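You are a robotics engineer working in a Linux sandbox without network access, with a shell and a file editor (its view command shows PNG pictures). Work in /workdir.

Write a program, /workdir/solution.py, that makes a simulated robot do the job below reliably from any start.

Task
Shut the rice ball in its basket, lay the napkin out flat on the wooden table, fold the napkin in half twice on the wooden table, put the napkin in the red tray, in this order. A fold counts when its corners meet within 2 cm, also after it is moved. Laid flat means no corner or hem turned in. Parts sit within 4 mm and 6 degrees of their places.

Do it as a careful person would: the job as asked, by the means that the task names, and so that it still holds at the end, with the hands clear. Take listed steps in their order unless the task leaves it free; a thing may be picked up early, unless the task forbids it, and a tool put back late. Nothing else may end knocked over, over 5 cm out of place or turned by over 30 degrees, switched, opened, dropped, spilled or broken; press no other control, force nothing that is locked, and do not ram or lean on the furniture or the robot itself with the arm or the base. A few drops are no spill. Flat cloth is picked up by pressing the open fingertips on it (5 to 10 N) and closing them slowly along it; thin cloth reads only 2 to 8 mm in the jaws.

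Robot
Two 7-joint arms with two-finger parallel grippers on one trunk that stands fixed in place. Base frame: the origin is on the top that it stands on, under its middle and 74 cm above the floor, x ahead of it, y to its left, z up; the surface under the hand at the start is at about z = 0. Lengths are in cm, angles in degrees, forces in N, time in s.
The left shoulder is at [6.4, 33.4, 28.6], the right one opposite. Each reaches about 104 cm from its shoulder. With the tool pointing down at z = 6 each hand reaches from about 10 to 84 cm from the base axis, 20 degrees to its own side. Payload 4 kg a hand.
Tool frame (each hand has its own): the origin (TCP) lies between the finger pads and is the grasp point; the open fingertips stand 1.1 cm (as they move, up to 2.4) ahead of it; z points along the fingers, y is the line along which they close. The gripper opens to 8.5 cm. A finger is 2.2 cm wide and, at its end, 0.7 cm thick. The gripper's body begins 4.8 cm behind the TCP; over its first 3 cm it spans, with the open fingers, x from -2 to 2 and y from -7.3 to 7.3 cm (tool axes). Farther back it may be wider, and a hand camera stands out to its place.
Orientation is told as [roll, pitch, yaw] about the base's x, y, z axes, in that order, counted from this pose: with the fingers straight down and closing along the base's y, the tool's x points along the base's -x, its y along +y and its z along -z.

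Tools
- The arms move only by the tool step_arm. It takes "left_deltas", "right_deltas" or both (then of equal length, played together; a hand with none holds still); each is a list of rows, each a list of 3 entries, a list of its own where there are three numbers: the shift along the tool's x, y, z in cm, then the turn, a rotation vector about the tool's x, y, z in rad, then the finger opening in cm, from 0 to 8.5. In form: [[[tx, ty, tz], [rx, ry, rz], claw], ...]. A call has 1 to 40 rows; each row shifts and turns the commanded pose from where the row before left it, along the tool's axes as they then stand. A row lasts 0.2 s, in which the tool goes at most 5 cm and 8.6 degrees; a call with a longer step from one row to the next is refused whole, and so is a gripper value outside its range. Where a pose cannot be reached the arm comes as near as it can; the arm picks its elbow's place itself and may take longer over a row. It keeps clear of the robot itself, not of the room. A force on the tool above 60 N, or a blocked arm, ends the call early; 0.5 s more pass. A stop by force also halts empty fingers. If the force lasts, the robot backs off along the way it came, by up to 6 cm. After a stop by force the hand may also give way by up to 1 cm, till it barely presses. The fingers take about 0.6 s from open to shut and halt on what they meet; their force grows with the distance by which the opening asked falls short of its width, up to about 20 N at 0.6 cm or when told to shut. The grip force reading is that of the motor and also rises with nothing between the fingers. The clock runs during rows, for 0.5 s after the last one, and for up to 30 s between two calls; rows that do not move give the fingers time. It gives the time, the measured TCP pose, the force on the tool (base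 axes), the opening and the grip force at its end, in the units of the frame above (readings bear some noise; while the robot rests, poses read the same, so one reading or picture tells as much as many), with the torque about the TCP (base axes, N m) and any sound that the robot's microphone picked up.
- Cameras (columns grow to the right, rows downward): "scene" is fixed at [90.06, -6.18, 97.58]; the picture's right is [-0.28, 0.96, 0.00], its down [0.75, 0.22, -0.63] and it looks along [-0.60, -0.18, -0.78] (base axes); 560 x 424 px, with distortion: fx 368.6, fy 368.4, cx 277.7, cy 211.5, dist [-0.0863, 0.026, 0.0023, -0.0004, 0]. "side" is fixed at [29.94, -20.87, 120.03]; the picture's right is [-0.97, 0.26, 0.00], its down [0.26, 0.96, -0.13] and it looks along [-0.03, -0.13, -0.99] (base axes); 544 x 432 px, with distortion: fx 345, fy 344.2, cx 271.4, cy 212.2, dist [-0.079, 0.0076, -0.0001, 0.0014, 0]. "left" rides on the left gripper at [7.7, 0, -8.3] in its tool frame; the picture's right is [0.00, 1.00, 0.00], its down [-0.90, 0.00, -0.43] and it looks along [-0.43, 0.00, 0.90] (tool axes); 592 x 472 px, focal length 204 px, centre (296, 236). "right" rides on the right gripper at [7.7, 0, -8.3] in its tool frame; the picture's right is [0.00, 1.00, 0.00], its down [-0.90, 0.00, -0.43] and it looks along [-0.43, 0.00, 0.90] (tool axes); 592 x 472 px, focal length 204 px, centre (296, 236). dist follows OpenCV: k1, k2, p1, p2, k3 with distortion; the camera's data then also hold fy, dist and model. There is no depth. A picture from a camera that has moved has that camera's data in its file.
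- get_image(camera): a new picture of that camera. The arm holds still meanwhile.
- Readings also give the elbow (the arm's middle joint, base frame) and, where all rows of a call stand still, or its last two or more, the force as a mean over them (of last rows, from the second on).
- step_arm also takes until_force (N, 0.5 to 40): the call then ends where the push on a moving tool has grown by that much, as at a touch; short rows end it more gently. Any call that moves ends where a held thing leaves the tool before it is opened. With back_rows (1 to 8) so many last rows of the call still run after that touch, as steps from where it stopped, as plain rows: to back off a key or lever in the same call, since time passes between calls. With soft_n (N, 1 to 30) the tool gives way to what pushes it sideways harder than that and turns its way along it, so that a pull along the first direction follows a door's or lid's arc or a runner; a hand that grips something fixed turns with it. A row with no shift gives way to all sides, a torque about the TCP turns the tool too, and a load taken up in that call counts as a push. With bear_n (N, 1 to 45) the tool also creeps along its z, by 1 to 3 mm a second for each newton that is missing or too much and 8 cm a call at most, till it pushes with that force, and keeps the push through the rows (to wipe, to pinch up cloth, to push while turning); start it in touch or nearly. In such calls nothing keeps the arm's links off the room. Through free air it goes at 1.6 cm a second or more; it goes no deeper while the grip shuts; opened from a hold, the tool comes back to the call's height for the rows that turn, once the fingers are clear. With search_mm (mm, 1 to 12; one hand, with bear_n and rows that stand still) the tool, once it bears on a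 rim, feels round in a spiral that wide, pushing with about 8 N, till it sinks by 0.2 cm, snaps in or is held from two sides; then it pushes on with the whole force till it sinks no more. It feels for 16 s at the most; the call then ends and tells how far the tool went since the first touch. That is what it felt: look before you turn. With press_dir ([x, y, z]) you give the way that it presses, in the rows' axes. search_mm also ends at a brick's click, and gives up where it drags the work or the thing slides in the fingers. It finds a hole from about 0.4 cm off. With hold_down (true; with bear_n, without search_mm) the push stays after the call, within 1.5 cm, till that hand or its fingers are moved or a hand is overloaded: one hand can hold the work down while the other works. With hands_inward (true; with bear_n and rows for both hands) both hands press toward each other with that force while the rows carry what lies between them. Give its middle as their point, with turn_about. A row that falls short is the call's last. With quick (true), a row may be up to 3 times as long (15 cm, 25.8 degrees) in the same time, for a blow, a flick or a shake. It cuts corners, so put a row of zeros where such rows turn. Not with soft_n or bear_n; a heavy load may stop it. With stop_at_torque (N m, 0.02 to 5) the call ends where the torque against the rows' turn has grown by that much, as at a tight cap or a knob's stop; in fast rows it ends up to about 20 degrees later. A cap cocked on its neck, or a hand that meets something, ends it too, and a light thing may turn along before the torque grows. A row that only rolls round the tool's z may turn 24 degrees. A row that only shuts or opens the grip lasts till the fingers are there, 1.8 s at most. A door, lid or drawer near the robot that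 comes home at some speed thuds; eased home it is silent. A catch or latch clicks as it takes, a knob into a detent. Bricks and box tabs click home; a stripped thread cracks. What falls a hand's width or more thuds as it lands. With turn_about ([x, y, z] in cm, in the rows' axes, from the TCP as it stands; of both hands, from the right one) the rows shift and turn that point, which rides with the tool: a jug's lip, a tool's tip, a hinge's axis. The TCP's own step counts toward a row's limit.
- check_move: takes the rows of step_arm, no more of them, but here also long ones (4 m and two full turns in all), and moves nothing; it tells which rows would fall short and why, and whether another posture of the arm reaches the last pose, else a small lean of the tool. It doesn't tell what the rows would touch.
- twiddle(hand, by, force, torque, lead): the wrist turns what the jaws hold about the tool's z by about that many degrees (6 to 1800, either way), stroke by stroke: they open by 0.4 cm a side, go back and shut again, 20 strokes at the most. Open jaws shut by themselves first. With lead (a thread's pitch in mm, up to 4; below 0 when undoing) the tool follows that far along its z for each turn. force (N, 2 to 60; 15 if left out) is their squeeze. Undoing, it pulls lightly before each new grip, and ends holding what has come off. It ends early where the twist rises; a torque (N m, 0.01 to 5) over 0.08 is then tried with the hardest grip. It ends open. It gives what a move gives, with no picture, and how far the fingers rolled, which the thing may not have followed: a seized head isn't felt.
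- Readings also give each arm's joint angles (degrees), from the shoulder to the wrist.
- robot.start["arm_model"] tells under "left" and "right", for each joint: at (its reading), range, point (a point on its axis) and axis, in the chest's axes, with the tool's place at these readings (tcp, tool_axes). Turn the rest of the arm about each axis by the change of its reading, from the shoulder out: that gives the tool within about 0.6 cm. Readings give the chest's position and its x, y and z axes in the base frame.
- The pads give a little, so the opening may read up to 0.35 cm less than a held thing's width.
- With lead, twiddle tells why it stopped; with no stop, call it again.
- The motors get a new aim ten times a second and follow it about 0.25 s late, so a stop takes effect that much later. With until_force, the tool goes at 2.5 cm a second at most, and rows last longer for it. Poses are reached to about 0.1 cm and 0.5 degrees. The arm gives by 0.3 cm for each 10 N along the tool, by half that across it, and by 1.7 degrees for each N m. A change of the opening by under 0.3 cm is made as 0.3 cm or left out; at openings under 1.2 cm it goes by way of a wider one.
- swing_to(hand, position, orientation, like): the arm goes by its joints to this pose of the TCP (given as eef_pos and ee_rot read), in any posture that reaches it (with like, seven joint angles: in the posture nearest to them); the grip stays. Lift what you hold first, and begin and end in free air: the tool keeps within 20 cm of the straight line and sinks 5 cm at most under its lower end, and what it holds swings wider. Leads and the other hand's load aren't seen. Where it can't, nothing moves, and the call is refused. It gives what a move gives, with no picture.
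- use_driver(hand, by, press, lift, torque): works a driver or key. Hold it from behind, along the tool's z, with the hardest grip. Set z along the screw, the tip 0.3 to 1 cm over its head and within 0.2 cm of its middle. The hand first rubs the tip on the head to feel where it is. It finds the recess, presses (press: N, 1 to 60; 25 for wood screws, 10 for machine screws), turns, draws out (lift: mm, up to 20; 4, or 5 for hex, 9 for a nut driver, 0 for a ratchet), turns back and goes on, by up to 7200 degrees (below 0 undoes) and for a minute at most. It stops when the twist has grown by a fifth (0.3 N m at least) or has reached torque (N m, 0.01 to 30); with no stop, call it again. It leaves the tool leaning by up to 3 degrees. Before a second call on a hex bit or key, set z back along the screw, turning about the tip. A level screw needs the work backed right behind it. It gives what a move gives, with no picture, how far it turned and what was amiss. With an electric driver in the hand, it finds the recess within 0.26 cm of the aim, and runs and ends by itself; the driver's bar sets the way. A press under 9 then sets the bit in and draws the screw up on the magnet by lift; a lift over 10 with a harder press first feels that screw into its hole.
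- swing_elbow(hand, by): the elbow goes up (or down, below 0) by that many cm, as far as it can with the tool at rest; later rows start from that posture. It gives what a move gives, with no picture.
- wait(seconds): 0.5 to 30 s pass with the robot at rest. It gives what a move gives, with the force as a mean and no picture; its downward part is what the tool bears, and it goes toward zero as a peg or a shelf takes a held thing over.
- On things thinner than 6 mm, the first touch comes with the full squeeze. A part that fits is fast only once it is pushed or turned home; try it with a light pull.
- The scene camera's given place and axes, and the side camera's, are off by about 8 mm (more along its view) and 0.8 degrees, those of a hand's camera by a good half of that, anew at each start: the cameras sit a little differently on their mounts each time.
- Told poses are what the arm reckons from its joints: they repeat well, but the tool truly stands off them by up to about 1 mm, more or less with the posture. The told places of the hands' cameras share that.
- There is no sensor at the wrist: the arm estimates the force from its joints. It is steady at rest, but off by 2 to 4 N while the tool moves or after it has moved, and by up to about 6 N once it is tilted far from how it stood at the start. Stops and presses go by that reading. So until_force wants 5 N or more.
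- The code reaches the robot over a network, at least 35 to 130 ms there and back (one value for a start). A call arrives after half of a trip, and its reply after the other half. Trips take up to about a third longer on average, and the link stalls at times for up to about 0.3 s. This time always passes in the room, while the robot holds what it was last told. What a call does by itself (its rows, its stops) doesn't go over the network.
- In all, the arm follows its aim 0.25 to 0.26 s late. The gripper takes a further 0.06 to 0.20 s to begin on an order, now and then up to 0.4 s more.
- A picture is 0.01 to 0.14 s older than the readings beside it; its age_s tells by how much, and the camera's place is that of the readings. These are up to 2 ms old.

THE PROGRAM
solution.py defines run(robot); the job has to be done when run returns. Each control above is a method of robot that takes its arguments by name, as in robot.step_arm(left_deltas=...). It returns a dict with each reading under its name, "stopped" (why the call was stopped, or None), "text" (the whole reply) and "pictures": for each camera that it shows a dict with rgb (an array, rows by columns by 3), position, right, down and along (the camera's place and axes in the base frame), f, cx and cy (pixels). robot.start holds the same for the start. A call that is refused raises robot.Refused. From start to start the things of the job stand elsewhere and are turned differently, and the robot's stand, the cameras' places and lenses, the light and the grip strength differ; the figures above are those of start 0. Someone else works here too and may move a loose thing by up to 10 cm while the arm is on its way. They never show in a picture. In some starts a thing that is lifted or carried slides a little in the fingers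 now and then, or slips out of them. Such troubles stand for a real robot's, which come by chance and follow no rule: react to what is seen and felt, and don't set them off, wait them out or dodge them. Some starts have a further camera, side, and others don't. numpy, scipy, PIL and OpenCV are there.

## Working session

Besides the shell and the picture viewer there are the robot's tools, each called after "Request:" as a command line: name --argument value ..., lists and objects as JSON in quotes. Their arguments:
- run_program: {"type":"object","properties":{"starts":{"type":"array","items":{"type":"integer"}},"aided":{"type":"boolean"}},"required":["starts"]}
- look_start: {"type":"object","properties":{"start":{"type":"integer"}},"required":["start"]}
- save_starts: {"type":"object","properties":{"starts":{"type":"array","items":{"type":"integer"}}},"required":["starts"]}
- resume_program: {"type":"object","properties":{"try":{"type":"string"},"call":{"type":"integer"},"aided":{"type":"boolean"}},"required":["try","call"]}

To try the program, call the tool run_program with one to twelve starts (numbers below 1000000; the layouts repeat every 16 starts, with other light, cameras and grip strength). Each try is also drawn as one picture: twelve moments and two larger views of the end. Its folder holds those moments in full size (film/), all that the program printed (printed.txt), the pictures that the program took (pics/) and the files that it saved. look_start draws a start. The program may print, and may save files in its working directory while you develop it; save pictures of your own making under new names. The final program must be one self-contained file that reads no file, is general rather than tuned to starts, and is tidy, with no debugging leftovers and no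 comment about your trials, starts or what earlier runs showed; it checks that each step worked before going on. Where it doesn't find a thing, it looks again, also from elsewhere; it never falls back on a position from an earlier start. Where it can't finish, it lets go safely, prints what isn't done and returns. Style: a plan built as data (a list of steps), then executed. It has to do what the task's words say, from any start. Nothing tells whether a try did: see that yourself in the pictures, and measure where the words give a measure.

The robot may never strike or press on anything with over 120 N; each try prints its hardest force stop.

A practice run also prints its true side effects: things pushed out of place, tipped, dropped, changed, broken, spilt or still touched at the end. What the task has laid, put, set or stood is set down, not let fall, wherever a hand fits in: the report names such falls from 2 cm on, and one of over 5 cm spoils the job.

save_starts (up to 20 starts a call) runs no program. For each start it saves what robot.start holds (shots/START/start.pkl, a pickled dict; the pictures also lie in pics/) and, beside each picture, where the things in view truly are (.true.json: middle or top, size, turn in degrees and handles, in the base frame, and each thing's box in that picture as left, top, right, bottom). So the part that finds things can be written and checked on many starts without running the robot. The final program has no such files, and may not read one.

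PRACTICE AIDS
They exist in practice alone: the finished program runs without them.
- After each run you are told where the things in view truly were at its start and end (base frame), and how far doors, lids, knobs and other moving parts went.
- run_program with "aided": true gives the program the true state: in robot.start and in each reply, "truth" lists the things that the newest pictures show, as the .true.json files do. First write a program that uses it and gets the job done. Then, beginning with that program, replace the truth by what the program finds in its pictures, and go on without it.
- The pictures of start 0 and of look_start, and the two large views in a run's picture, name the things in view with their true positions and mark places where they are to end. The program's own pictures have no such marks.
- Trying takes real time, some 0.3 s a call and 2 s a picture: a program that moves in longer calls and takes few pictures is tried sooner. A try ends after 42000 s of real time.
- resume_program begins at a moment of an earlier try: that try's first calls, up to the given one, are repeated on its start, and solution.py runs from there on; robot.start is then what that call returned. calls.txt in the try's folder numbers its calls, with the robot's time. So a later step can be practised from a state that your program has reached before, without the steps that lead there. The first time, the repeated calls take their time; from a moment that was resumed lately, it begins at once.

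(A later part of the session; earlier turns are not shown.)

```bash
cd /workdir && cat src/70_flatten* src/80_folds* src/90_plan*
```

```text
# ---------------------------------------------------------------- laying the napkin out

CORNER_DEPTH = 1.3       # how far inside its tip a corner is taken
HEM_STEP = 9.0           # how far from a corner the crumpled napkin is taken by its hem


def find_napkin(job):
    """Looks at the napkin from straight above it; it is sought all over if need be."""
    for spot in [job.places["napkin"]] + job.lookouts() if "napkin" in job.places else job.lookouts():
        for _ in range(3):
            spot = np.clip(spot, (12.0, job.table.right + 12.0), (job.table.front - 10.0, 5.0))
            cloth = job.view_cloth(spot, 46.0 if spot[1] > -45.0 else 38.0, 26.0)
            if cloth is None:
                break
            if dist(cloth.middle, spot) < 7.0:
                return cloth
            spot = cloth.middle
        if cloth:
            return cloth
    raise Failed("the napkin is not to be seen")


def take_corners(job, corners, way):
    """Squeezes each corner, given by its tip and the way into the cloth, between the fingertips.

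    That draws in the hem, so each hand gives way toward the other as it closes. The hands
    are set so that they can go on to lay the cloth forward (way 1) or backward.
    """
    rig, aims = job.rig, {}
    for hand, (tip, inward) in corners.items():
        spot, yaw, side = tip + inward * CORNER_DEPTH, heading(inward), 1 if hand == "left" else -1
        if not job.has_room(spot):
            return False
        path = [job.work_place + (ahead, side * NAPKIN / 2) for ahead in (-22.0, 22.0)]
        yaw = rig.pick_yaw(hand, spot, yaw, wrap(-side * (90.0 + 45.0 * way) - yaw), path)
        aims[hand] = rig.reachable(hand, spot, 0.0, yaw)
    for within in (1.5, 2.5):
        hover(rig, aims, CORNER.opening, 10.0)
        grips = dict(aims)
        for hand, (tip, _) in corners.items():
            cloth = job.cloth_below(hand)
            corner = cloth and cloth.corner_at(tip, within)
            log('   CORNER', hand, tip, corner and (corner.tip - tip) * 10)  #DEV
            if corner:
                grips[hand] = aims[hand].shifted(corner.tip - tip)
            elif cloth is None or np.linalg.norm(cloth.outline - tip, axis=1).min() > 2.0:
                return False
        left, right = ((grips.get(h) or rig.pose(h)).tips[:2] for h in HANDS)
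        give = unit(right - left) * 0.75 * (CORNER_DEPTH + FINGER_WIDTH / 2)
        if pinch(rig, grips, CORNER, {"left": give, "right": -give}):
            return True
        let_go(rig, grips)
    return False


def lay_curtain(job, way):
    """Lets the napkin hang from the hem between the hands and lays it down, forward (way 1) or backward."""
    pair, run = Pair(job.rig, left=-45.0 * way, right=45.0 * way), NAPKIN + 4.5
    end = job.work_place + (way * (NAPKIN / 2 - 1.0), 0.0)
    pair.hang(end - (way * run, 0.0), NAPKIN + 0.5, -90.0, min(pair.width, 28.0))
    pair.tighten(NAPKIN - 1.8)
    pair.lay(way, run)


def corner_grip(cloth, point):
    """The tip and the way into the cloth at a corner of the outline, true or not."""
    corner = cloth.corner_at(point)
    if corner:
        return corner.tip, unit(corner.u + corner.v)
    near = cloth.mask & (np.linalg.norm(cloth.view.grid - point, axis=-1) < 5.0)
    return point, unit(cloth.view.grid[near].mean(0) - point)


def lift_by_hem(job):
    """Takes the napkin by a hem, a little way from its best corner; gives whether that hem is blue, or None."""
    rig, cloth = job.rig, job.cloth
    line, choices = cloth.outline, []
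    for corner in cloth.corners:
        at = np.linalg.norm(line - corner.tip, axis=1).argmin()
        for sense, hem, blue in ((1, corner.u, corner.blue[0]), (-1, corner.v, corner.blue[1])):
            middle, along = fit_line(line[(at + sense * (int(10 * HEM_STEP) + np.arange(-25, 25))) % len(line)])
            straight = (middle - corner.tip) @ hem - 2 * abs(cross(hem, middle - corner.tip)) + 5 * along @ hem
            inward = left_of(along) * sense
            spot = middle + inward * 1.8
            if job.has_room(spot):
                choices.append((60 * corner.match + straight, spot, inward, blue))
    if not choices:
        free = [spot for spot in cloth.view.grid[cloth.depth > 1.5][::20] if job.has_room(spot)]
        if not free:
            raise Failed("the napkin lies where no hand can take it")
        choices = [(0.0, min(free, key=lambda spot: dist(spot, job.work_place)), toward(90.0), 0)]
    _, spot, inward, blue = max(choices, key=lambda choice: choice[0])
    grip = rig.reachable("right", spot, 0.0, rig.pick_yaw("right", spot, heading(inward)))
    log('   Q', spot, 'blue', blue)  #DEV
    hover(rig, {"right": grip}, DEEP.opening, 6.0)
    return blue if pinch(rig, {"right": grip}, DEEP) else None


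def trail_napkin(job):
    """Lets the napkin hang from the right hand and trails it over the table; gives where its end should lie."""
    rig, held = job.rig, job.rig.pose("right")
    arm, start = rig.arms["right"], job.work_place + (-3.0, 15.0)
    arc = [arm.base + 28.0 * toward(bearing) for bearing in np.arange(arm.bearing(held.p), 10.0, 35.0)]
    places = arc or [held.p[:2]]
    yaws = np.linspace(held.yaw, 180.0, len(places) + 1)
    rig.go("right", held.shifted(z=17.0), *[pose(p, 50.0, yaw) for p, yaw in zip(places, yaws)],
           tip_pose(start, 43.0, 180.0), speed=4.5)
    rig.raise_elbow("right")
    nap('hang')  #DEV
    end = max(start[1] - 50.0, -38.0)
    path = ((0.1, 35.0), (0.2, 31.0), (0.55, 26.0), (0.9, 14.0), (1.0, 13.0))
    rig.go("right", *[tip_pose((start[0], start[1] + share * (end - start[1])), height, 180.0) for share, height in path],
           speed=3.0)
    return np.array([start[0], end + 26.0])


def untangle(job):
    """Opens a crumpled napkin.

    Hung from a hem near one corner, its lowest point is the opposite corner. Stretched
    between the two and laid down, it shows a third corner, next to the second one.
    """
    rig = job.rig
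    blue = lift_by_hem(job)
    if blue is None:
        return
    trail = trail_napkin(job)
    job.places["napkin"] = trail - (0.0, 10.0)
    cloth = job.cloth_in(job.picture_over("left", trail, 30.0, 90.0), trail, 22.0)
    if cloth is None or not holding(rig, ["right"]):
        return
    held = rig.pose("right").tips[:2]
    far = max(cloth.outline, key=lambda point: dist(point, held))
    corner = next((c for c in cloth.corners if dist(c.tip, held) > dist(far, held) - 5.0), None)
    way = 1
    if corner and corner.blue[0] != corner.blue[1]:
        hem, other = (corner.u, corner.v) if corner.blue[0] != blue else (corner.v, corner.u)
        way = 1 if hem[0] < other[0] else -1
    log('   A', corner and corner.match, corner and corner.blue, 'way', way)  #DEV
    if not take_corners(job, {"left": corner_grip(cloth, corner.tip if corner else far)}, -way):
        return
    pair, run = Pair(rig, left=0.0), 31.0
    pair.hang(job.work_place + (-way * run / 2, 0.0), 30.0, -90.0, min(pair.width, 36.0))
    pair.tighten(42.0)
    pair.lay(way, run, 1.5)
    let_go(rig, ["right"])
    job.places["napkin"] = job.work_place
    cloth = job.cloth_in(job.picture_over("right", job.work_place - (0.0, 7.0), 38.0), job.work_place, 26.0)
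    if cloth is None or not holding(rig, ["left"]):
        return
    held = rig.pose("left").tips[:2]
    free = [c for c in cloth.corners if 22.0 < dist(c.tip, held) < 37.0 and min((held - c.tip) * (way, 1)) > 10.0]
    log('   D', [(round(c.match, 2), c.blue) for c in free])  #DEV
    if free and take_corners(job, {"right": corner_grip(cloth, free[0].tip)}, -way):
        lay_curtain(job, -way)


def best_hem(job):
    """The side of the outline whose ends look most like true corners, by the hand that is to take each end."""
    cloth, choices = job.cloth, []
    quad = cloth.quad()
    matches = [corner.match if corner else 0.2 for corner in map(cloth.corner_at, quad)]
    for i in range(4):
        for left, right in ((i, i - 1), (i - 1, i)):
            length = dist(quad[left], quad[right])
            near = min(dist(quad[k], job.rig.arms[h].base) for h, k in zip(HANDS, (left, right)))
            lengthwise = abs(unit(quad[left] - quad[right])[0])
            free = job.has_room(quad[left] * 0.96 + cloth.middle * 0.04) and job.has_room(quad[right] * 0.96 + cloth.middle * 0.04)
            if 22.0 < length < NAPKIN + 2.5 and quad[left][1] > quad[right][1] - 12.0 and free:
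                worth = 2 * min(matches[left], matches[right]) + matches[left] + matches[right]
                choices.append((worth + 0.15 * min(length, NAPKIN - 0.5) - 0.3 * lengthwise + 0.005 * min(near, 30.0), left, right))
    log('   HEMS', np.array(matches) * 10, quad, choices and max(choices))  #DEV
    return dict(zip(HANDS, quad[list(max(choices)[1:])])) if choices else None


def lay_again(job, ends):
    """Takes the napkin by the ends of a hem and lays it down anew, so that the rest is brushed out."""
    way = 1 if cross(ends["right"] - ends["left"], job.cloth.middle - ends["left"]) < 0 else -1
    if take_corners(job, {hand: corner_grip(job.cloth, end) for hand, end in ends.items()}, way):
        job.places["napkin"] = job.work_place
        lay_curtain(job, way)


def smooth(job):
    """Draws the open napkin a little way by its front or rear hem, which pulls out ridges and ripples."""
    way = -1 if job.cloth.middle[0] > job.work_place[0] - 1.5 else 1
    left, right = job.cloth.ends()[way > 0]
    ahead = left_of(unit(right - left)) * way
    spots = {"left": left + unit(right - left) * 5.0, "right": right + unit(left - right) * 5.0}
    stroke(job.rig, {hand: spot - 2.8 * ahead for hand, spot in spots.items()}, 3.0 * ahead)


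def lies_flat(job):
    cloth = job.cloth
    log('   FLAT? area %.3f' % (cloth.area / NAPKIN ** 2), 'marks', len(Weave(cloth).marks), 'spread', Weave(cloth).spread_out(), TRUTH.get('napkin', {}).get('lies_open'), 'off', cloth.middle - job.work_place)  #DEV
    return cloth.area > 0.96 * NAPKIN ** 2 and Weave(cloth).spread_out()


def lay_out(job):
    """One more attempt at opening the napkin, by the way that fits how it lies."""
    if job.cloth is None:
        find_napkin(job)
    job.layings += 1
    half_open = job.cloth.area > (0.6 if job.layings % 3 else 0.8) * NAPKIN ** 2
    ends = best_hem(job) if half_open and dist(job.cloth.middle, job.work_place) < 14.0 else None
    if ends:
        lay_again(job, ends)
    else:
        untangle(job)
    drop_cloth(job.rig)
    find_napkin(job)
    lies_flat(job)  #DEV
    for least in (0.9, 0.97):
        if job.cloth.area < least * NAPKIN ** 2 or dist(job.cloth.middle, job.work_place) > 7.0:
            break
        smooth(job)
        find_napkin(job)
        if lies_flat(job):
            return True
    return False


# ---------------------------------------------------------------- folding the napkin and putting it away

EDGE_CLEARANCE = 0.4     # how far outside an edge the finger is set down that is to push it
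STACK_DEPTH = 2.4        # how far inside its tip a corner of the folded napkin is taken
FOLD_LINE = -4.5         # the y at which the folded napkin is to lie
TRAY_LINE = 21.0         # the y at which the tray receives it


def measures(cloth, lengths, widths):
    """Whether the outline is a quadrangle with its sides along x and along y within these ranges."""
    if cloth is None:
        return False
    rear, front = cloth.ends()
    along, across = np.linalg.norm(front - rear, axis=1), [dist(*rear), dist(*front)]
    log('   SIDES', along, np.array(across), 'fill %.3f' % (cloth.area / np.mean(along) / np.mean(across))); mismatch('')  #DEV
    return (lengths[0] < min(along) and max(along) < lengths[1] and widths[0] < min(across) and max(across) < widths[1]
            and 0.93 < cloth.area / np.mean(along) / np.mean(across) < 1.07)


def pinch_middle_line(job):
    """Pinches up both ends of the line that is to be the crease; tells whether both pinches sit on it."""
    rig = job.rig
    ends = Weave(job.cloth).middle_line(2.0)
    line = heading(ends[1] - ends[0])
    grips = {h: rig.reachable(h, end, 0.0, rig.pick_yaw(h, end, line)) for h, end in zip(HANDS, ends)}
    if not hover(rig, grips, FINE.opening):
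        return False
    for hand in HANDS:
        at = rig.pose(hand)
        offset = crease_offset(rig.picture(hand), at, 0.0)
        log('   HOVER', hand, offset)  #DEV
        grips[hand] = at.shifted(offset).at_height(grips[hand].p[2])
    pinch(rig, grips, FINE)
    errors = [np.linalg.norm(crease_offset(rig.picture(h), rig.pose(h), 1.6)) for h in HANDS]
    log('   ERR', np.array(errors) * 10)  #DEV
    if max(errors) < 0.4 and all(EMPTY < rig.gap(h) < 0.6 for h in HANDS):
        return True
    rig.fingers(HANDS, [3.0])
    rig.rise(HANDS, 4.0)
    stroke(rig, {h: g.tips[:2] - (0.0, 12.0) for h, g in grips.items()}, np.array([0.0, -4.0]))
    return False


def fold_once(job):
    """Lifts the napkin by its middle line, so that the halves hang together, and lays it down to the right."""
    rig = job.rig
    for _ in range(4):
        if pinch_middle_line(job):
            break
        cloth = job.view_cloth(job.cloth.middle, 46.0, 26.0)
        if cloth is None or cloth.area < 0.9 * NAPKIN ** 2 or len(Weave(cloth).marks) < 70:
            return False
    else:
        return False
    pair, run = Pair(rig), 24.0
    start = np.array([job.table.front - 20.0, FOLD_LINE - NAPKIN / 4 + 1.0 + run])
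    pair.hang(start, (NAPKIN - FINE.opening) / 2 + 2.4, 0.0, pair.width + 0.3)
    rig.wait(1.0)
    pair.lay(-1, run, 0.4, speed=2.2)
    rig.fingers(HANDS, [1.5])
    rig.sweep({h: [rig.pose(h).shifted((0.0, -ahead), up) for ahead, up in ((1.5, 1.5), (3.0, 5.0), (3.0, 12.0))]
               for h in HANDS}, 2.5, gap=2.5)
    return measures(job.view_cloth(np.array([start[0], FOLD_LINE]), 46.0, 24.0, 0.2), (33.5, 36.2), (16.0, 18.4))


def pinch_rear_edge(job, way):
    """Rolls up the rear edge at both corners: one finger of each hand stays on the cloth, the other pushes the edge."""
    rig, (left, right) = job.rig, job.cloth.ends()[0]
    across, grips = unit(right - left), {}
    edges = {"left": left + across * V.get('inset', 1.2), "right": right - across * 1.2}
    for hand, turn in zip(HANDS, (-90.0, 90.0)):
        spot = edges[hand] + way * (EDGE.opening / 2 - EDGE_CLEARANCE)
        lean = rig.reachable(hand, spot, 0.0, heading(way) + turn).lean + way * V.get('lean', 1.2)
        grips[hand] = tip_pose(spot, 0.0, heading(way) + turn, lean)
    if not hover(rig, grips, EDGE.opening, 10.0):
        return False
    for hand, edge in edges.items():
        cloth = job.cloth_below(hand, 0.2)
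        border = cloth.outline - edge if cloth else np.zeros((0, 2))
        border = border[(abs(border @ across) < 0.8) & (abs(border @ way) < 1.5)]
        if len(border) < 8:
            return False
        log('   MARK edge', hand, float(np.percentile(border @ way, 25)))  #DEV
        grips[hand] = grips[hand].shifted(way * np.percentile(border @ way, 25))
    return pinch(rig, grips, EDGE, {h: way * EDGE.opening / 2 for h in HANDS})


def fold_again(job):
    """Carries the rear edge over to the front edge; the open fingers then go on and tip the rolled edge over."""
    rig = job.rig
    rear, front = (ends.mean(0) for ends in job.cloth.ends())
    way = unit(front - rear)
    stack('strip')  #DEV
    if not pinch_rear_edge(job, way):
        return False
    start, run = between_hands(rig), NAPKIN - 2 * (EDGE.opening - EDGE_CLEARANCE)
    carry(rig, [(start + way * run * share, height) for share, height in ((0.02, 2.0), (0.15, 5.6), (0.3, 7.0))], 2.0)
    stack('raised'); log('   SHOT raised'); rig.picture('left')  #DEV
    carry(rig, [(start + way * run * share, height) for share, height in ((0.5, 8.0), (0.85, 5.6), (1.0, 2.5), (1.0, 0.9))], 2.0)
    stack('down'); log('   SHOT down'); rig.picture('left')  #DEV
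    rig.fingers(HANDS, np.linspace(1.3, 3.0, 4))
    carry(rig, [(start + way * (run + 6.0), 1.2)], 1.0)
    rig.rise(HANDS)
    stack('swept')  #DEV
    return measures(job.view_cloth(front - way * NAPKIN / 4, 30.0, 16.0, 0.3), (16.0, 18.6), (16.0, 18.6))


def squeeze_stack(job, hand, drawn):
    """Squeezes all layers at the front corner on the hand's side, which also brings their tips together.

    With drawn, the hand gives way along the front edge as it closes, so that the other corner stays in place.
    """
    rig, (left, right) = job.rig, job.cloth.ends()[1]
    back = left_of(unit(left - right))
    tip, along = (left, unit(right - left)) if hand == "left" else (right, unit(left - right))
    inward = unit(back + along)
    grip = tip_pose(tip + inward * STACK_DEPTH, 0.0, heading(inward))
    cloth = hover(rig, {hand: grip}, STACK.opening, 10.0) and job.cloth_below(hand, 0.3)
    near = cloth.outline[np.linalg.norm(cloth.outline - tip, axis=1) < 5.0] - tip if cloth else []
    if len(near) < 40:
        return False
    offset = sum(way * np.percentile(near @ way, 12) for way in (back, along))
    log('   MARK corner', hand, offset)  #DEV
    return pinch(rig, {hand: grip.shifted(offset)}, STACK, {hand: along * drawn * (STACK_DEPTH + FINGER_WIDTH / 2) / 2 ** 0.5})


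def gather_corners(job):
    job.rest("right")
    squeeze_stack(job, "left", False)
    stack('gathered')  #DEV
    let_go(job.rig, ["left"])
    stack('let go')  #DEV
    return job.view_cloth(job.cloth.middle, 30.0, 16.0, 0.3) is not None


def bring_tray(job):
    return slide_tray(job, Tray(np.array([job.tray_place[0], max(TRAY_LINE, job.cloth.outline[:, 1].max() + TRAY / 2 + 3.5)]), 0.0), 1.5)


def put_in_tray(job):
    """Lifts the folded napkin by its two front corners and lays it into the tray."""
    rig = job.rig
    job.rest("left")
    held = squeeze_stack(job, "right", True)
    at = rig.pose("right")
    if not (held and rig.go("right", tip_pose(at.tips, 0.6, at.yaw, 20.0 * toward(at.yaw - 45.0)), speed=1.5)
            and squeeze_stack(job, "left", True)):
        let_go(rig, HANDS)
        return False
    stack('pinched')  #DEV
    way, here, run, top = toward(job.tray.turn), between_hands(rig), 21.0, 16.5
    start = job.tray.middle + way * (NAPKIN / 4 - 1.7 - run)
    carry(rig, [(here, 2.5), (here - way * 4.0, 5.0)], 2.0)
    stack('lifted'); log('   SHOT lifted'); rig.picture('left')  #DEV
    carry(rig, [(here - way * 9.0, 13.0), (here - way * 11.0, top + 1.5), (start, top + 1.5)], 3.0)
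    rig.wait(1.0)
    stack('hung'); log('   SHOT hung'); rig.picture('left'); rig.picture('right'); rig.picture('scene'); log('   MARK held', [rig.gap(h) for h in HANDS])  #DEV
    path = ((2.0, top), (5.5, top - 3.2), ((run + 3.5) / 2, top / 2), (run - 1.5, 3.0), (run, TRAY_FLOOR + 0.4))
    carry(rig, [(start + way * gone, height) for gone, height in path], 2.2)
    stack('laid')  #DEV
    let_go(rig, HANDS)
    job.view_cloth(job.tray.middle, 30.0, 16.0, TRAY_FLOOR + 0.3, beside_tray=False)
    stack('tray')  #DEV
    return True


# ---------------------------------------------------------------- the plan

# A step's act tells whether it was seen to work. If not, the plan goes back to the step named
# as back, or tries the same one again, as long as tries are left.
Step = namedtuple("Step", "name act tries back", defaults=[None])

LAY_OUT = "lay the napkin out flat"
PLAN = [
    Step("find the table's edges and the tray", look_about, 2),
    Step("put the rice ball in the basket", put_ball_in_basket, 6),
    Step("put the lid on the basket", shut_basket, 6),
    Step("slide the tray aside", make_room, 2),
    Step(LAY_OUT, lay_out, 12),
    Step("fold the napkin in half", fold_once, 3, LAY_OUT),
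    Step("fold the napkin in half again", fold_again, 3, LAY_OUT),
    Step("gather the corners", gather_corners, 3),
    Step("bring the tray", bring_tray, 3),
    Step("put the napkin in the tray", put_in_tray, 3),
    Step("slide the tray back", return_tray, 2),
]


def withdraw(job):
    """Sets down whatever is held, returns the tray and takes both hands clear."""
    rig = job.rig
    if rig.gap("right") > max(1.5, rig.asked["right"] + 0.05):
        set_down(rig, "right")
    drop_cloth(rig)
    return_tray(job)


def run(robot):
    robot = Spy(robot); log('LAYOUT', layout() if 'rice basket' in TRUTH else None); setup()  #DEV
    job, names = Job(robot), [step.name for step in PLAN]
    left, index = [step.tries for step in PLAN], 0
    try:
        while index < len(PLAN):
            step = PLAN[index]
            if not left[index]:
                raise Failed("no try is left")
            left[index] -= 1
            worked = step.act(job)
            log('STEP', step.act.__name__, worked, 't=%.0f' % job.rig.state['time_s'], 'call', robot.n); worked = verdict(job, step, worked)  #DEV
            index = index + 1 if worked else names.index(step.back or step.name)
        print("Done.")
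    except (Failed, robot.Refused) as trouble:
        print("Not done (%s): %s." % (trouble, "; ".join(names[index:])))
        log('FAILED', trouble)  #DEV
        try:
            withdraw(job)
        except (Failed, robot.Refused) as trouble:
            print("The tray is not back in its place (%s)." % trouble)
    job.rig.travel_all({hand: job.rest_pose(hand) for hand in HANDS})
    log('END', 't=%.0f' % job.rig.state['time_s'], 'real', _time.time() - robot.t0)  #DEV
```

```bash
cd /workdir && cat dev/face.py dev/e33.py dev/hooks.py dev/full.py
```

```text
SIDE={'left':1,'right':-1}
def flank_pose(rig, hand, xy, height, way, roll, slant):
    """Fingers slanting in from the hand's side of a strip that runs along way, rolled by that much about themselves."""
    inward = -SIDE[hand] * left_of(way)
    for back in range(0, 31, 2):
        at = pose(xy, height, heading(way) - SIDE[hand] * roll, inward * slant - way * back)
        at = at._replace(p=at.p - at.axes[:, 2] * SHUT_TIP)
        if dist(rig.arms[hand].elbow(at)[0], rig.arms[hand].shoulder) > 27.0:
            break
    return at

def fold_over(job, rear, front):
    rig=job.rig; way=unit(front.mean(0)-rear.mean(0)); E,D,L,g=V.get('E',2.),V.get('D',2.1),V.get('L',40.),V.get('g',6.)
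    inward={h:-SIDE[h]*left_of(way) for h in HANDS}
    take={h:c-way*E+inward[h]*D for h,c in zip(HANDS,front)}; give={h:c+way*(E+V.get('short',0.))+inward[h]*D for h,c in zip(HANDS,rear)}
    z=V.get('z',-.5)
    at=lambda h,out,z: flank_pose(rig,h,take[h]-inward[h]*out,z,way,0.,L)
    ok=rig.travel_all({h:at(h,6.,9.) for h in HANDS},gap=g)
    log('   MARK there',ok); look('hover')
    ok=rig.sweep({h:[at(h,6.,z),at(h,0.,z)] for h in HANDS},2.,until_force=10.)
    log('   MARK in',ok,rig.state['stopped']); stack('in'); look('in')
    rig.fingers(HANDS,[*np.arange(g-1,.9,-1.),0.,0.],{h:np.array([0,0,-.1-z]) for h in HANDS})
    for h in HANDS: take[h]=take[h]-inward[h]*V.get('sp',.4); give[h]=give[h]-inward[h]*V.get('sp',.4)
    log('   PINCH',[rig.gap(h) for h in HANDS]); stack('held'); look('held')
    if not holding(rig,HANDS): return
    H=V.get('H',10.)
    M=V.get('M',52.); path=((.02,2.5,15,L),(.15,.62*H,45,(L+M)/2),(.33,.92*H,72,M),(.5,H,92,M),(.67,.9*H,115,M),(.85,.58*H,145,M-4),(.97,2.6,170,44),(1.,V.get('zend',1.1),180,42))
    for part,tag in ((path[:2],'a'),(path[2:4],'top'),(path[4:6],'b'),(path[6:],'down')):
        ok=rig.sweep({h:[flank_pose(rig,h,take[h]+(give[h]-take[h])*s,z,way,r,l) for s,z,r,l in part] for h in HANDS},2.)
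        log('   MARK',tag,ok,[round(rig.state[h+'_elbow'][1]) for h in HANDS]); tag in 'down' and stack(tag); look(tag)
        if rig.state['left_elbow'][1]>V.get('el',34.) and tag!='down': rig.state=rig.robot.swing_elbow(hand='left',by=20.); log('   MARK el',rig.state['left_elbow'],rig.pose('left').tips)
    rig.asked.update({h:2. for h in HANDS}); rig.sweep({h:[rig.pose(h).shifted(z=.5)] for h in HANDS},.3)
    rig.sweep({h:[rig.pose(h).shifted(-inward[h]*3.5),rig.pose(h).shifted(-inward[h]*5,3.),rig.pose(h).shifted(-inward[h]*5,10.)] for h in HANDS},1.5)
    stack('free'); look('free')
def look(tag):
    if tag in V.get('look',()): log('   SHOT',tag); [JOB[0].rig.picture(c) for c in V.get('cams',('left','scene'))]
JOB=[None]
def slide(job):
    rig=job.rig; rear,front=job.cloth.ends(); way=unit(front.mean(0)-rear.mean(0)); length=np.linalg.norm(front-rear,axis=1)
    shift=job.table.front+V.get('over',3.3)-front[:,0].mean(); side=left_of(way)*V.get('sy',1.2)
    spots={'left':rear[1]+way*V.get('sx',8.)+side,'right':front[1]-way*(shift+1.5)+side}
    stroke(rig,spots,np.array([shift,0.])); stack('slid')
    cloth=job.view_cloth(rear.mean(0)+way*(shift+16),40.,22.,.2); rear,fr=cloth.ends(); way=unit(fr.mean(0)-rear.mean(0))
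    front=rear+np.outer(length*0+35.1,way); log('   MARK ends',rear,front,own())
    return rear,front
def run(robot):
    job=JOB[0]=resumed(robot); rig=job.rig; job.table=job.table._replace(front=job.table.front+.4); F=job.table.front
    if V.get('dry'):
        make_room(job)
        job.view_cloth(np.array([40.,-4.]),40.,22.)
        fold_over(job,np.array([[F-31.3,4.25],[F-31.3,-13.25]]),np.array([[F+3.7,4.25],[F+3.7,-13.25]]))
        job.view_cloth(np.array([34.,-4.]),30.,22.)
        return
    job.view_cloth(C(),46.,24.,.2); stack('strip')
    fold_over(job,*slide(job))
    log('   VIEW'); job.view_cloth(C(),30.,16.,.3); log('   MARK twice',rig.robot.n)
    if V.get('T') and job.cloth.area<400: bring_tray(job); put_in_tray(job)


# ---- dev overlay
import time as _time, json as _json, builtins as _b
_LOG=open('log.txt','a')
def log(*a):
    _LOG.write(' '.join(str(np.round(x,1).tolist()) if isinstance(x,np.ndarray) else ('%.2f'%x if isinstance(x,float) else str(x)) for x in a).replace(', ',',')+'\n'); _LOG.flush()
TRUTH={}
class Spy:
    def __init__(s,r):
        s.r=r; s.Refused=r.Refused; s.start=s.last=r.start; s.n=0; s.t0=_time.time(); s.keep(r.start)
    def keep(s,o):
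        for x in o.get('truth') or []: TRUTH[x['name']]=x
    def __getattr__(s,name):
        f=getattr(s.r,name)
        def call(**kw):
            s.n+=1
            try: o=f(**kw)
            except s.Refused as e:
                log('#%d'%s.n,name,'REFUSED',str(e)[:200]); raise
            s.keep(o)
            if name=='get_image':
                p=o['pictures'][kw['camera']]
                cv2.imwrite('p%03d_%s.png'%(s.n,kw['camera']),p['rgb'][...,::-1])
                _json.dump({'cam':{k:(v.tolist() if isinstance(v,np.ndarray) else v) for k,v in p.items() if k!='rgb'},'truth':TRUTH,'state':{k:v for k,v in getattr(s,'last',s.start).items() if k.startswith(('left_','right_'))}},open('p%03d_%s.json'%(s.n,kw['camera']),'w'))
                log('#%d'%s.n,'pic',kw['camera'])
            elif name!='check_move':
                s.last=o
                hs=[h for h in HANDS if h+'_deltas' in kw or kw.get('hand')==h]
                extra=[l for l in o['text'].split('\n') if not l.startswith(('left_','right_','chest','time_s','left joints','right joints'))]
                log('#%d t=%.1f %s'%(s.n,o['time_s'],name[:5]),*['%s %s %s g%.2f/%.0f F%s el%s j7=%.0f'%(h[0].upper(),np.round(o[h+'_eef_pos'],1).tolist(),np.round(o[h+'_ee_rot']).astype(int).tolist(),o[h+'_finger_gap'],o[h+'_grasp_force'],np.round(o[h+'_force']).astype(int).tolist(),np.round(o[h+'_elbow']).astype(int).tolist(),o[h+'_joint angles'][6]) for h in hs],'!! '+' / '.join(extra)[:260] if extra else '')
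            return o
        return call
def nap(tag=''):
    n=TRUTH.get('napkin')
    if n: log('   NAP',tag,n['own_corners'],n['lies_open'],'top',n['top_z'])
def own(): return np.array(TRUTH['napkin']['own_corners'],float)
LAY=[[42.8, -52.2], [45.5, -45.8], [43.6, -55.7], [45.6, -49.8], [45.1, -48.1], [50.1, -52.0], [46.8, -57.5], [46.9, -50.3], [43.1, -49.0], [47.6, -50.3], [46.6, -53.7], [43.1, -51.7], [50.1, -47.3], [44.1, -49.5], [44.6, -47.0], [50.4, -50.7]]
def layout():
    return int(np.argmin(np.linalg.norm(np.array(LAY)-TRUTH['rice basket']['centre'][:2],axis=1)))
def mismatch(tag):
    if 'napkin' in TRUTH:
        oc=own(); log('   MISS',tag,sorted(round(dist(oc[i],oc[j]),1) for i in range(4) for j in range(i)),'top',TRUTH['napkin']['top_z'],'open',TRUTH['napkin']['lies_open'])
SHOWN=[0]
def show(cl):
    SHOWN[0]+=1; nap('v%02d'%SHOWN[0])
    if cl is not None: cv2.imwrite('v%02d.png'%SHOWN[0],draw(cl,own() if 'napkin' in TRUTH else np.zeros((0,3))))
def resumed(robot):
    robot=Spy(robot); job=Job(robot); T=TRUTH; job.rig.picture('scene'); tb=T['wooden table']['top']
    job.table=Table(tb[0]+39,tb[1]+69.5); job.tray=job.tray_home=Tray(np.array(T['red tray']['centre'][:2]),wrap(T['red tray']['yaw'],90))
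    job.rig.mounts={h:np.array(m) for h,m in MOUNTS[layout()].items()}; job.places['napkin']=C()
    return job
def stack(tag):
    if 'napkin' not in TRUTH: return
    c=own(); m=np.median(c[:,:2],0)
    log('   ST',tag,'%.1f/%.1f'%(max(dist(a,b) for a in c for b in c),max(dist(a[:2],b[:2]) for a in c for b in c)),' '.join('(%.1f %.1f|%.1f)'%(*(p[:2]-m),p[2]) for p in c),'o%.2f t%.1f'%(TRUTH['napkin']['lies_open'],TRUTH['napkin']['top_z']))
def truth_of(name): return np.array(TRUTH.get({'rice ball':'sticky rice ball','lid':'woven lid','basket':'rice basket'}[name],{}).get('centre',[0,0])[:2])
def C(): return np.array(TRUTH['napkin']['centre'][:2])
def setup():
    k=layout(); V.update(lean=(0.,2.5)[k%2],gather=k//2%2); log('   MARK V',V)
    if not V['gather']: PLAN[:]=[s for s in PLAN if s.act is not gather_corners]
def truly_flat():
    c=own(); sides=[dist(c[i,:2],c[i-1,:2]) for i in range(4)]
    log('   TRUE',np.array(sides),c[:,2],TRUTH['napkin']['lies_open'])
    return TRUTH['napkin']['lies_open']>=.96 and min(sides)>33.2 and c[:,2].max()<1.8
_lies_flat=lies_flat
def lies_flat(job):
    seen=_lies_flat(job); return truly_flat() and len(Weave(job.cloth).marks)>80
def extra_views(job):
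    rig=job.rig; k=own().mean(0)[:2]; job.rest('right')
    job.picture_over('left',k,17.,225.)
    for yaw in (225.,):
        rig.travel('left',rig.look_pose('left',k-toward(yaw)*9,13.,yaw,-20.)); rig.picture('left')
def verdict(job,step,worked):
    if step.act is lay_out and not worked and job.layings>=5: raise Failed('dev: enough layings')
    if step.act in (fold_again,gather_corners,put_in_tray) and job.cloth and job.cloth.area<450: extra_views(job); return True
    return worked
```

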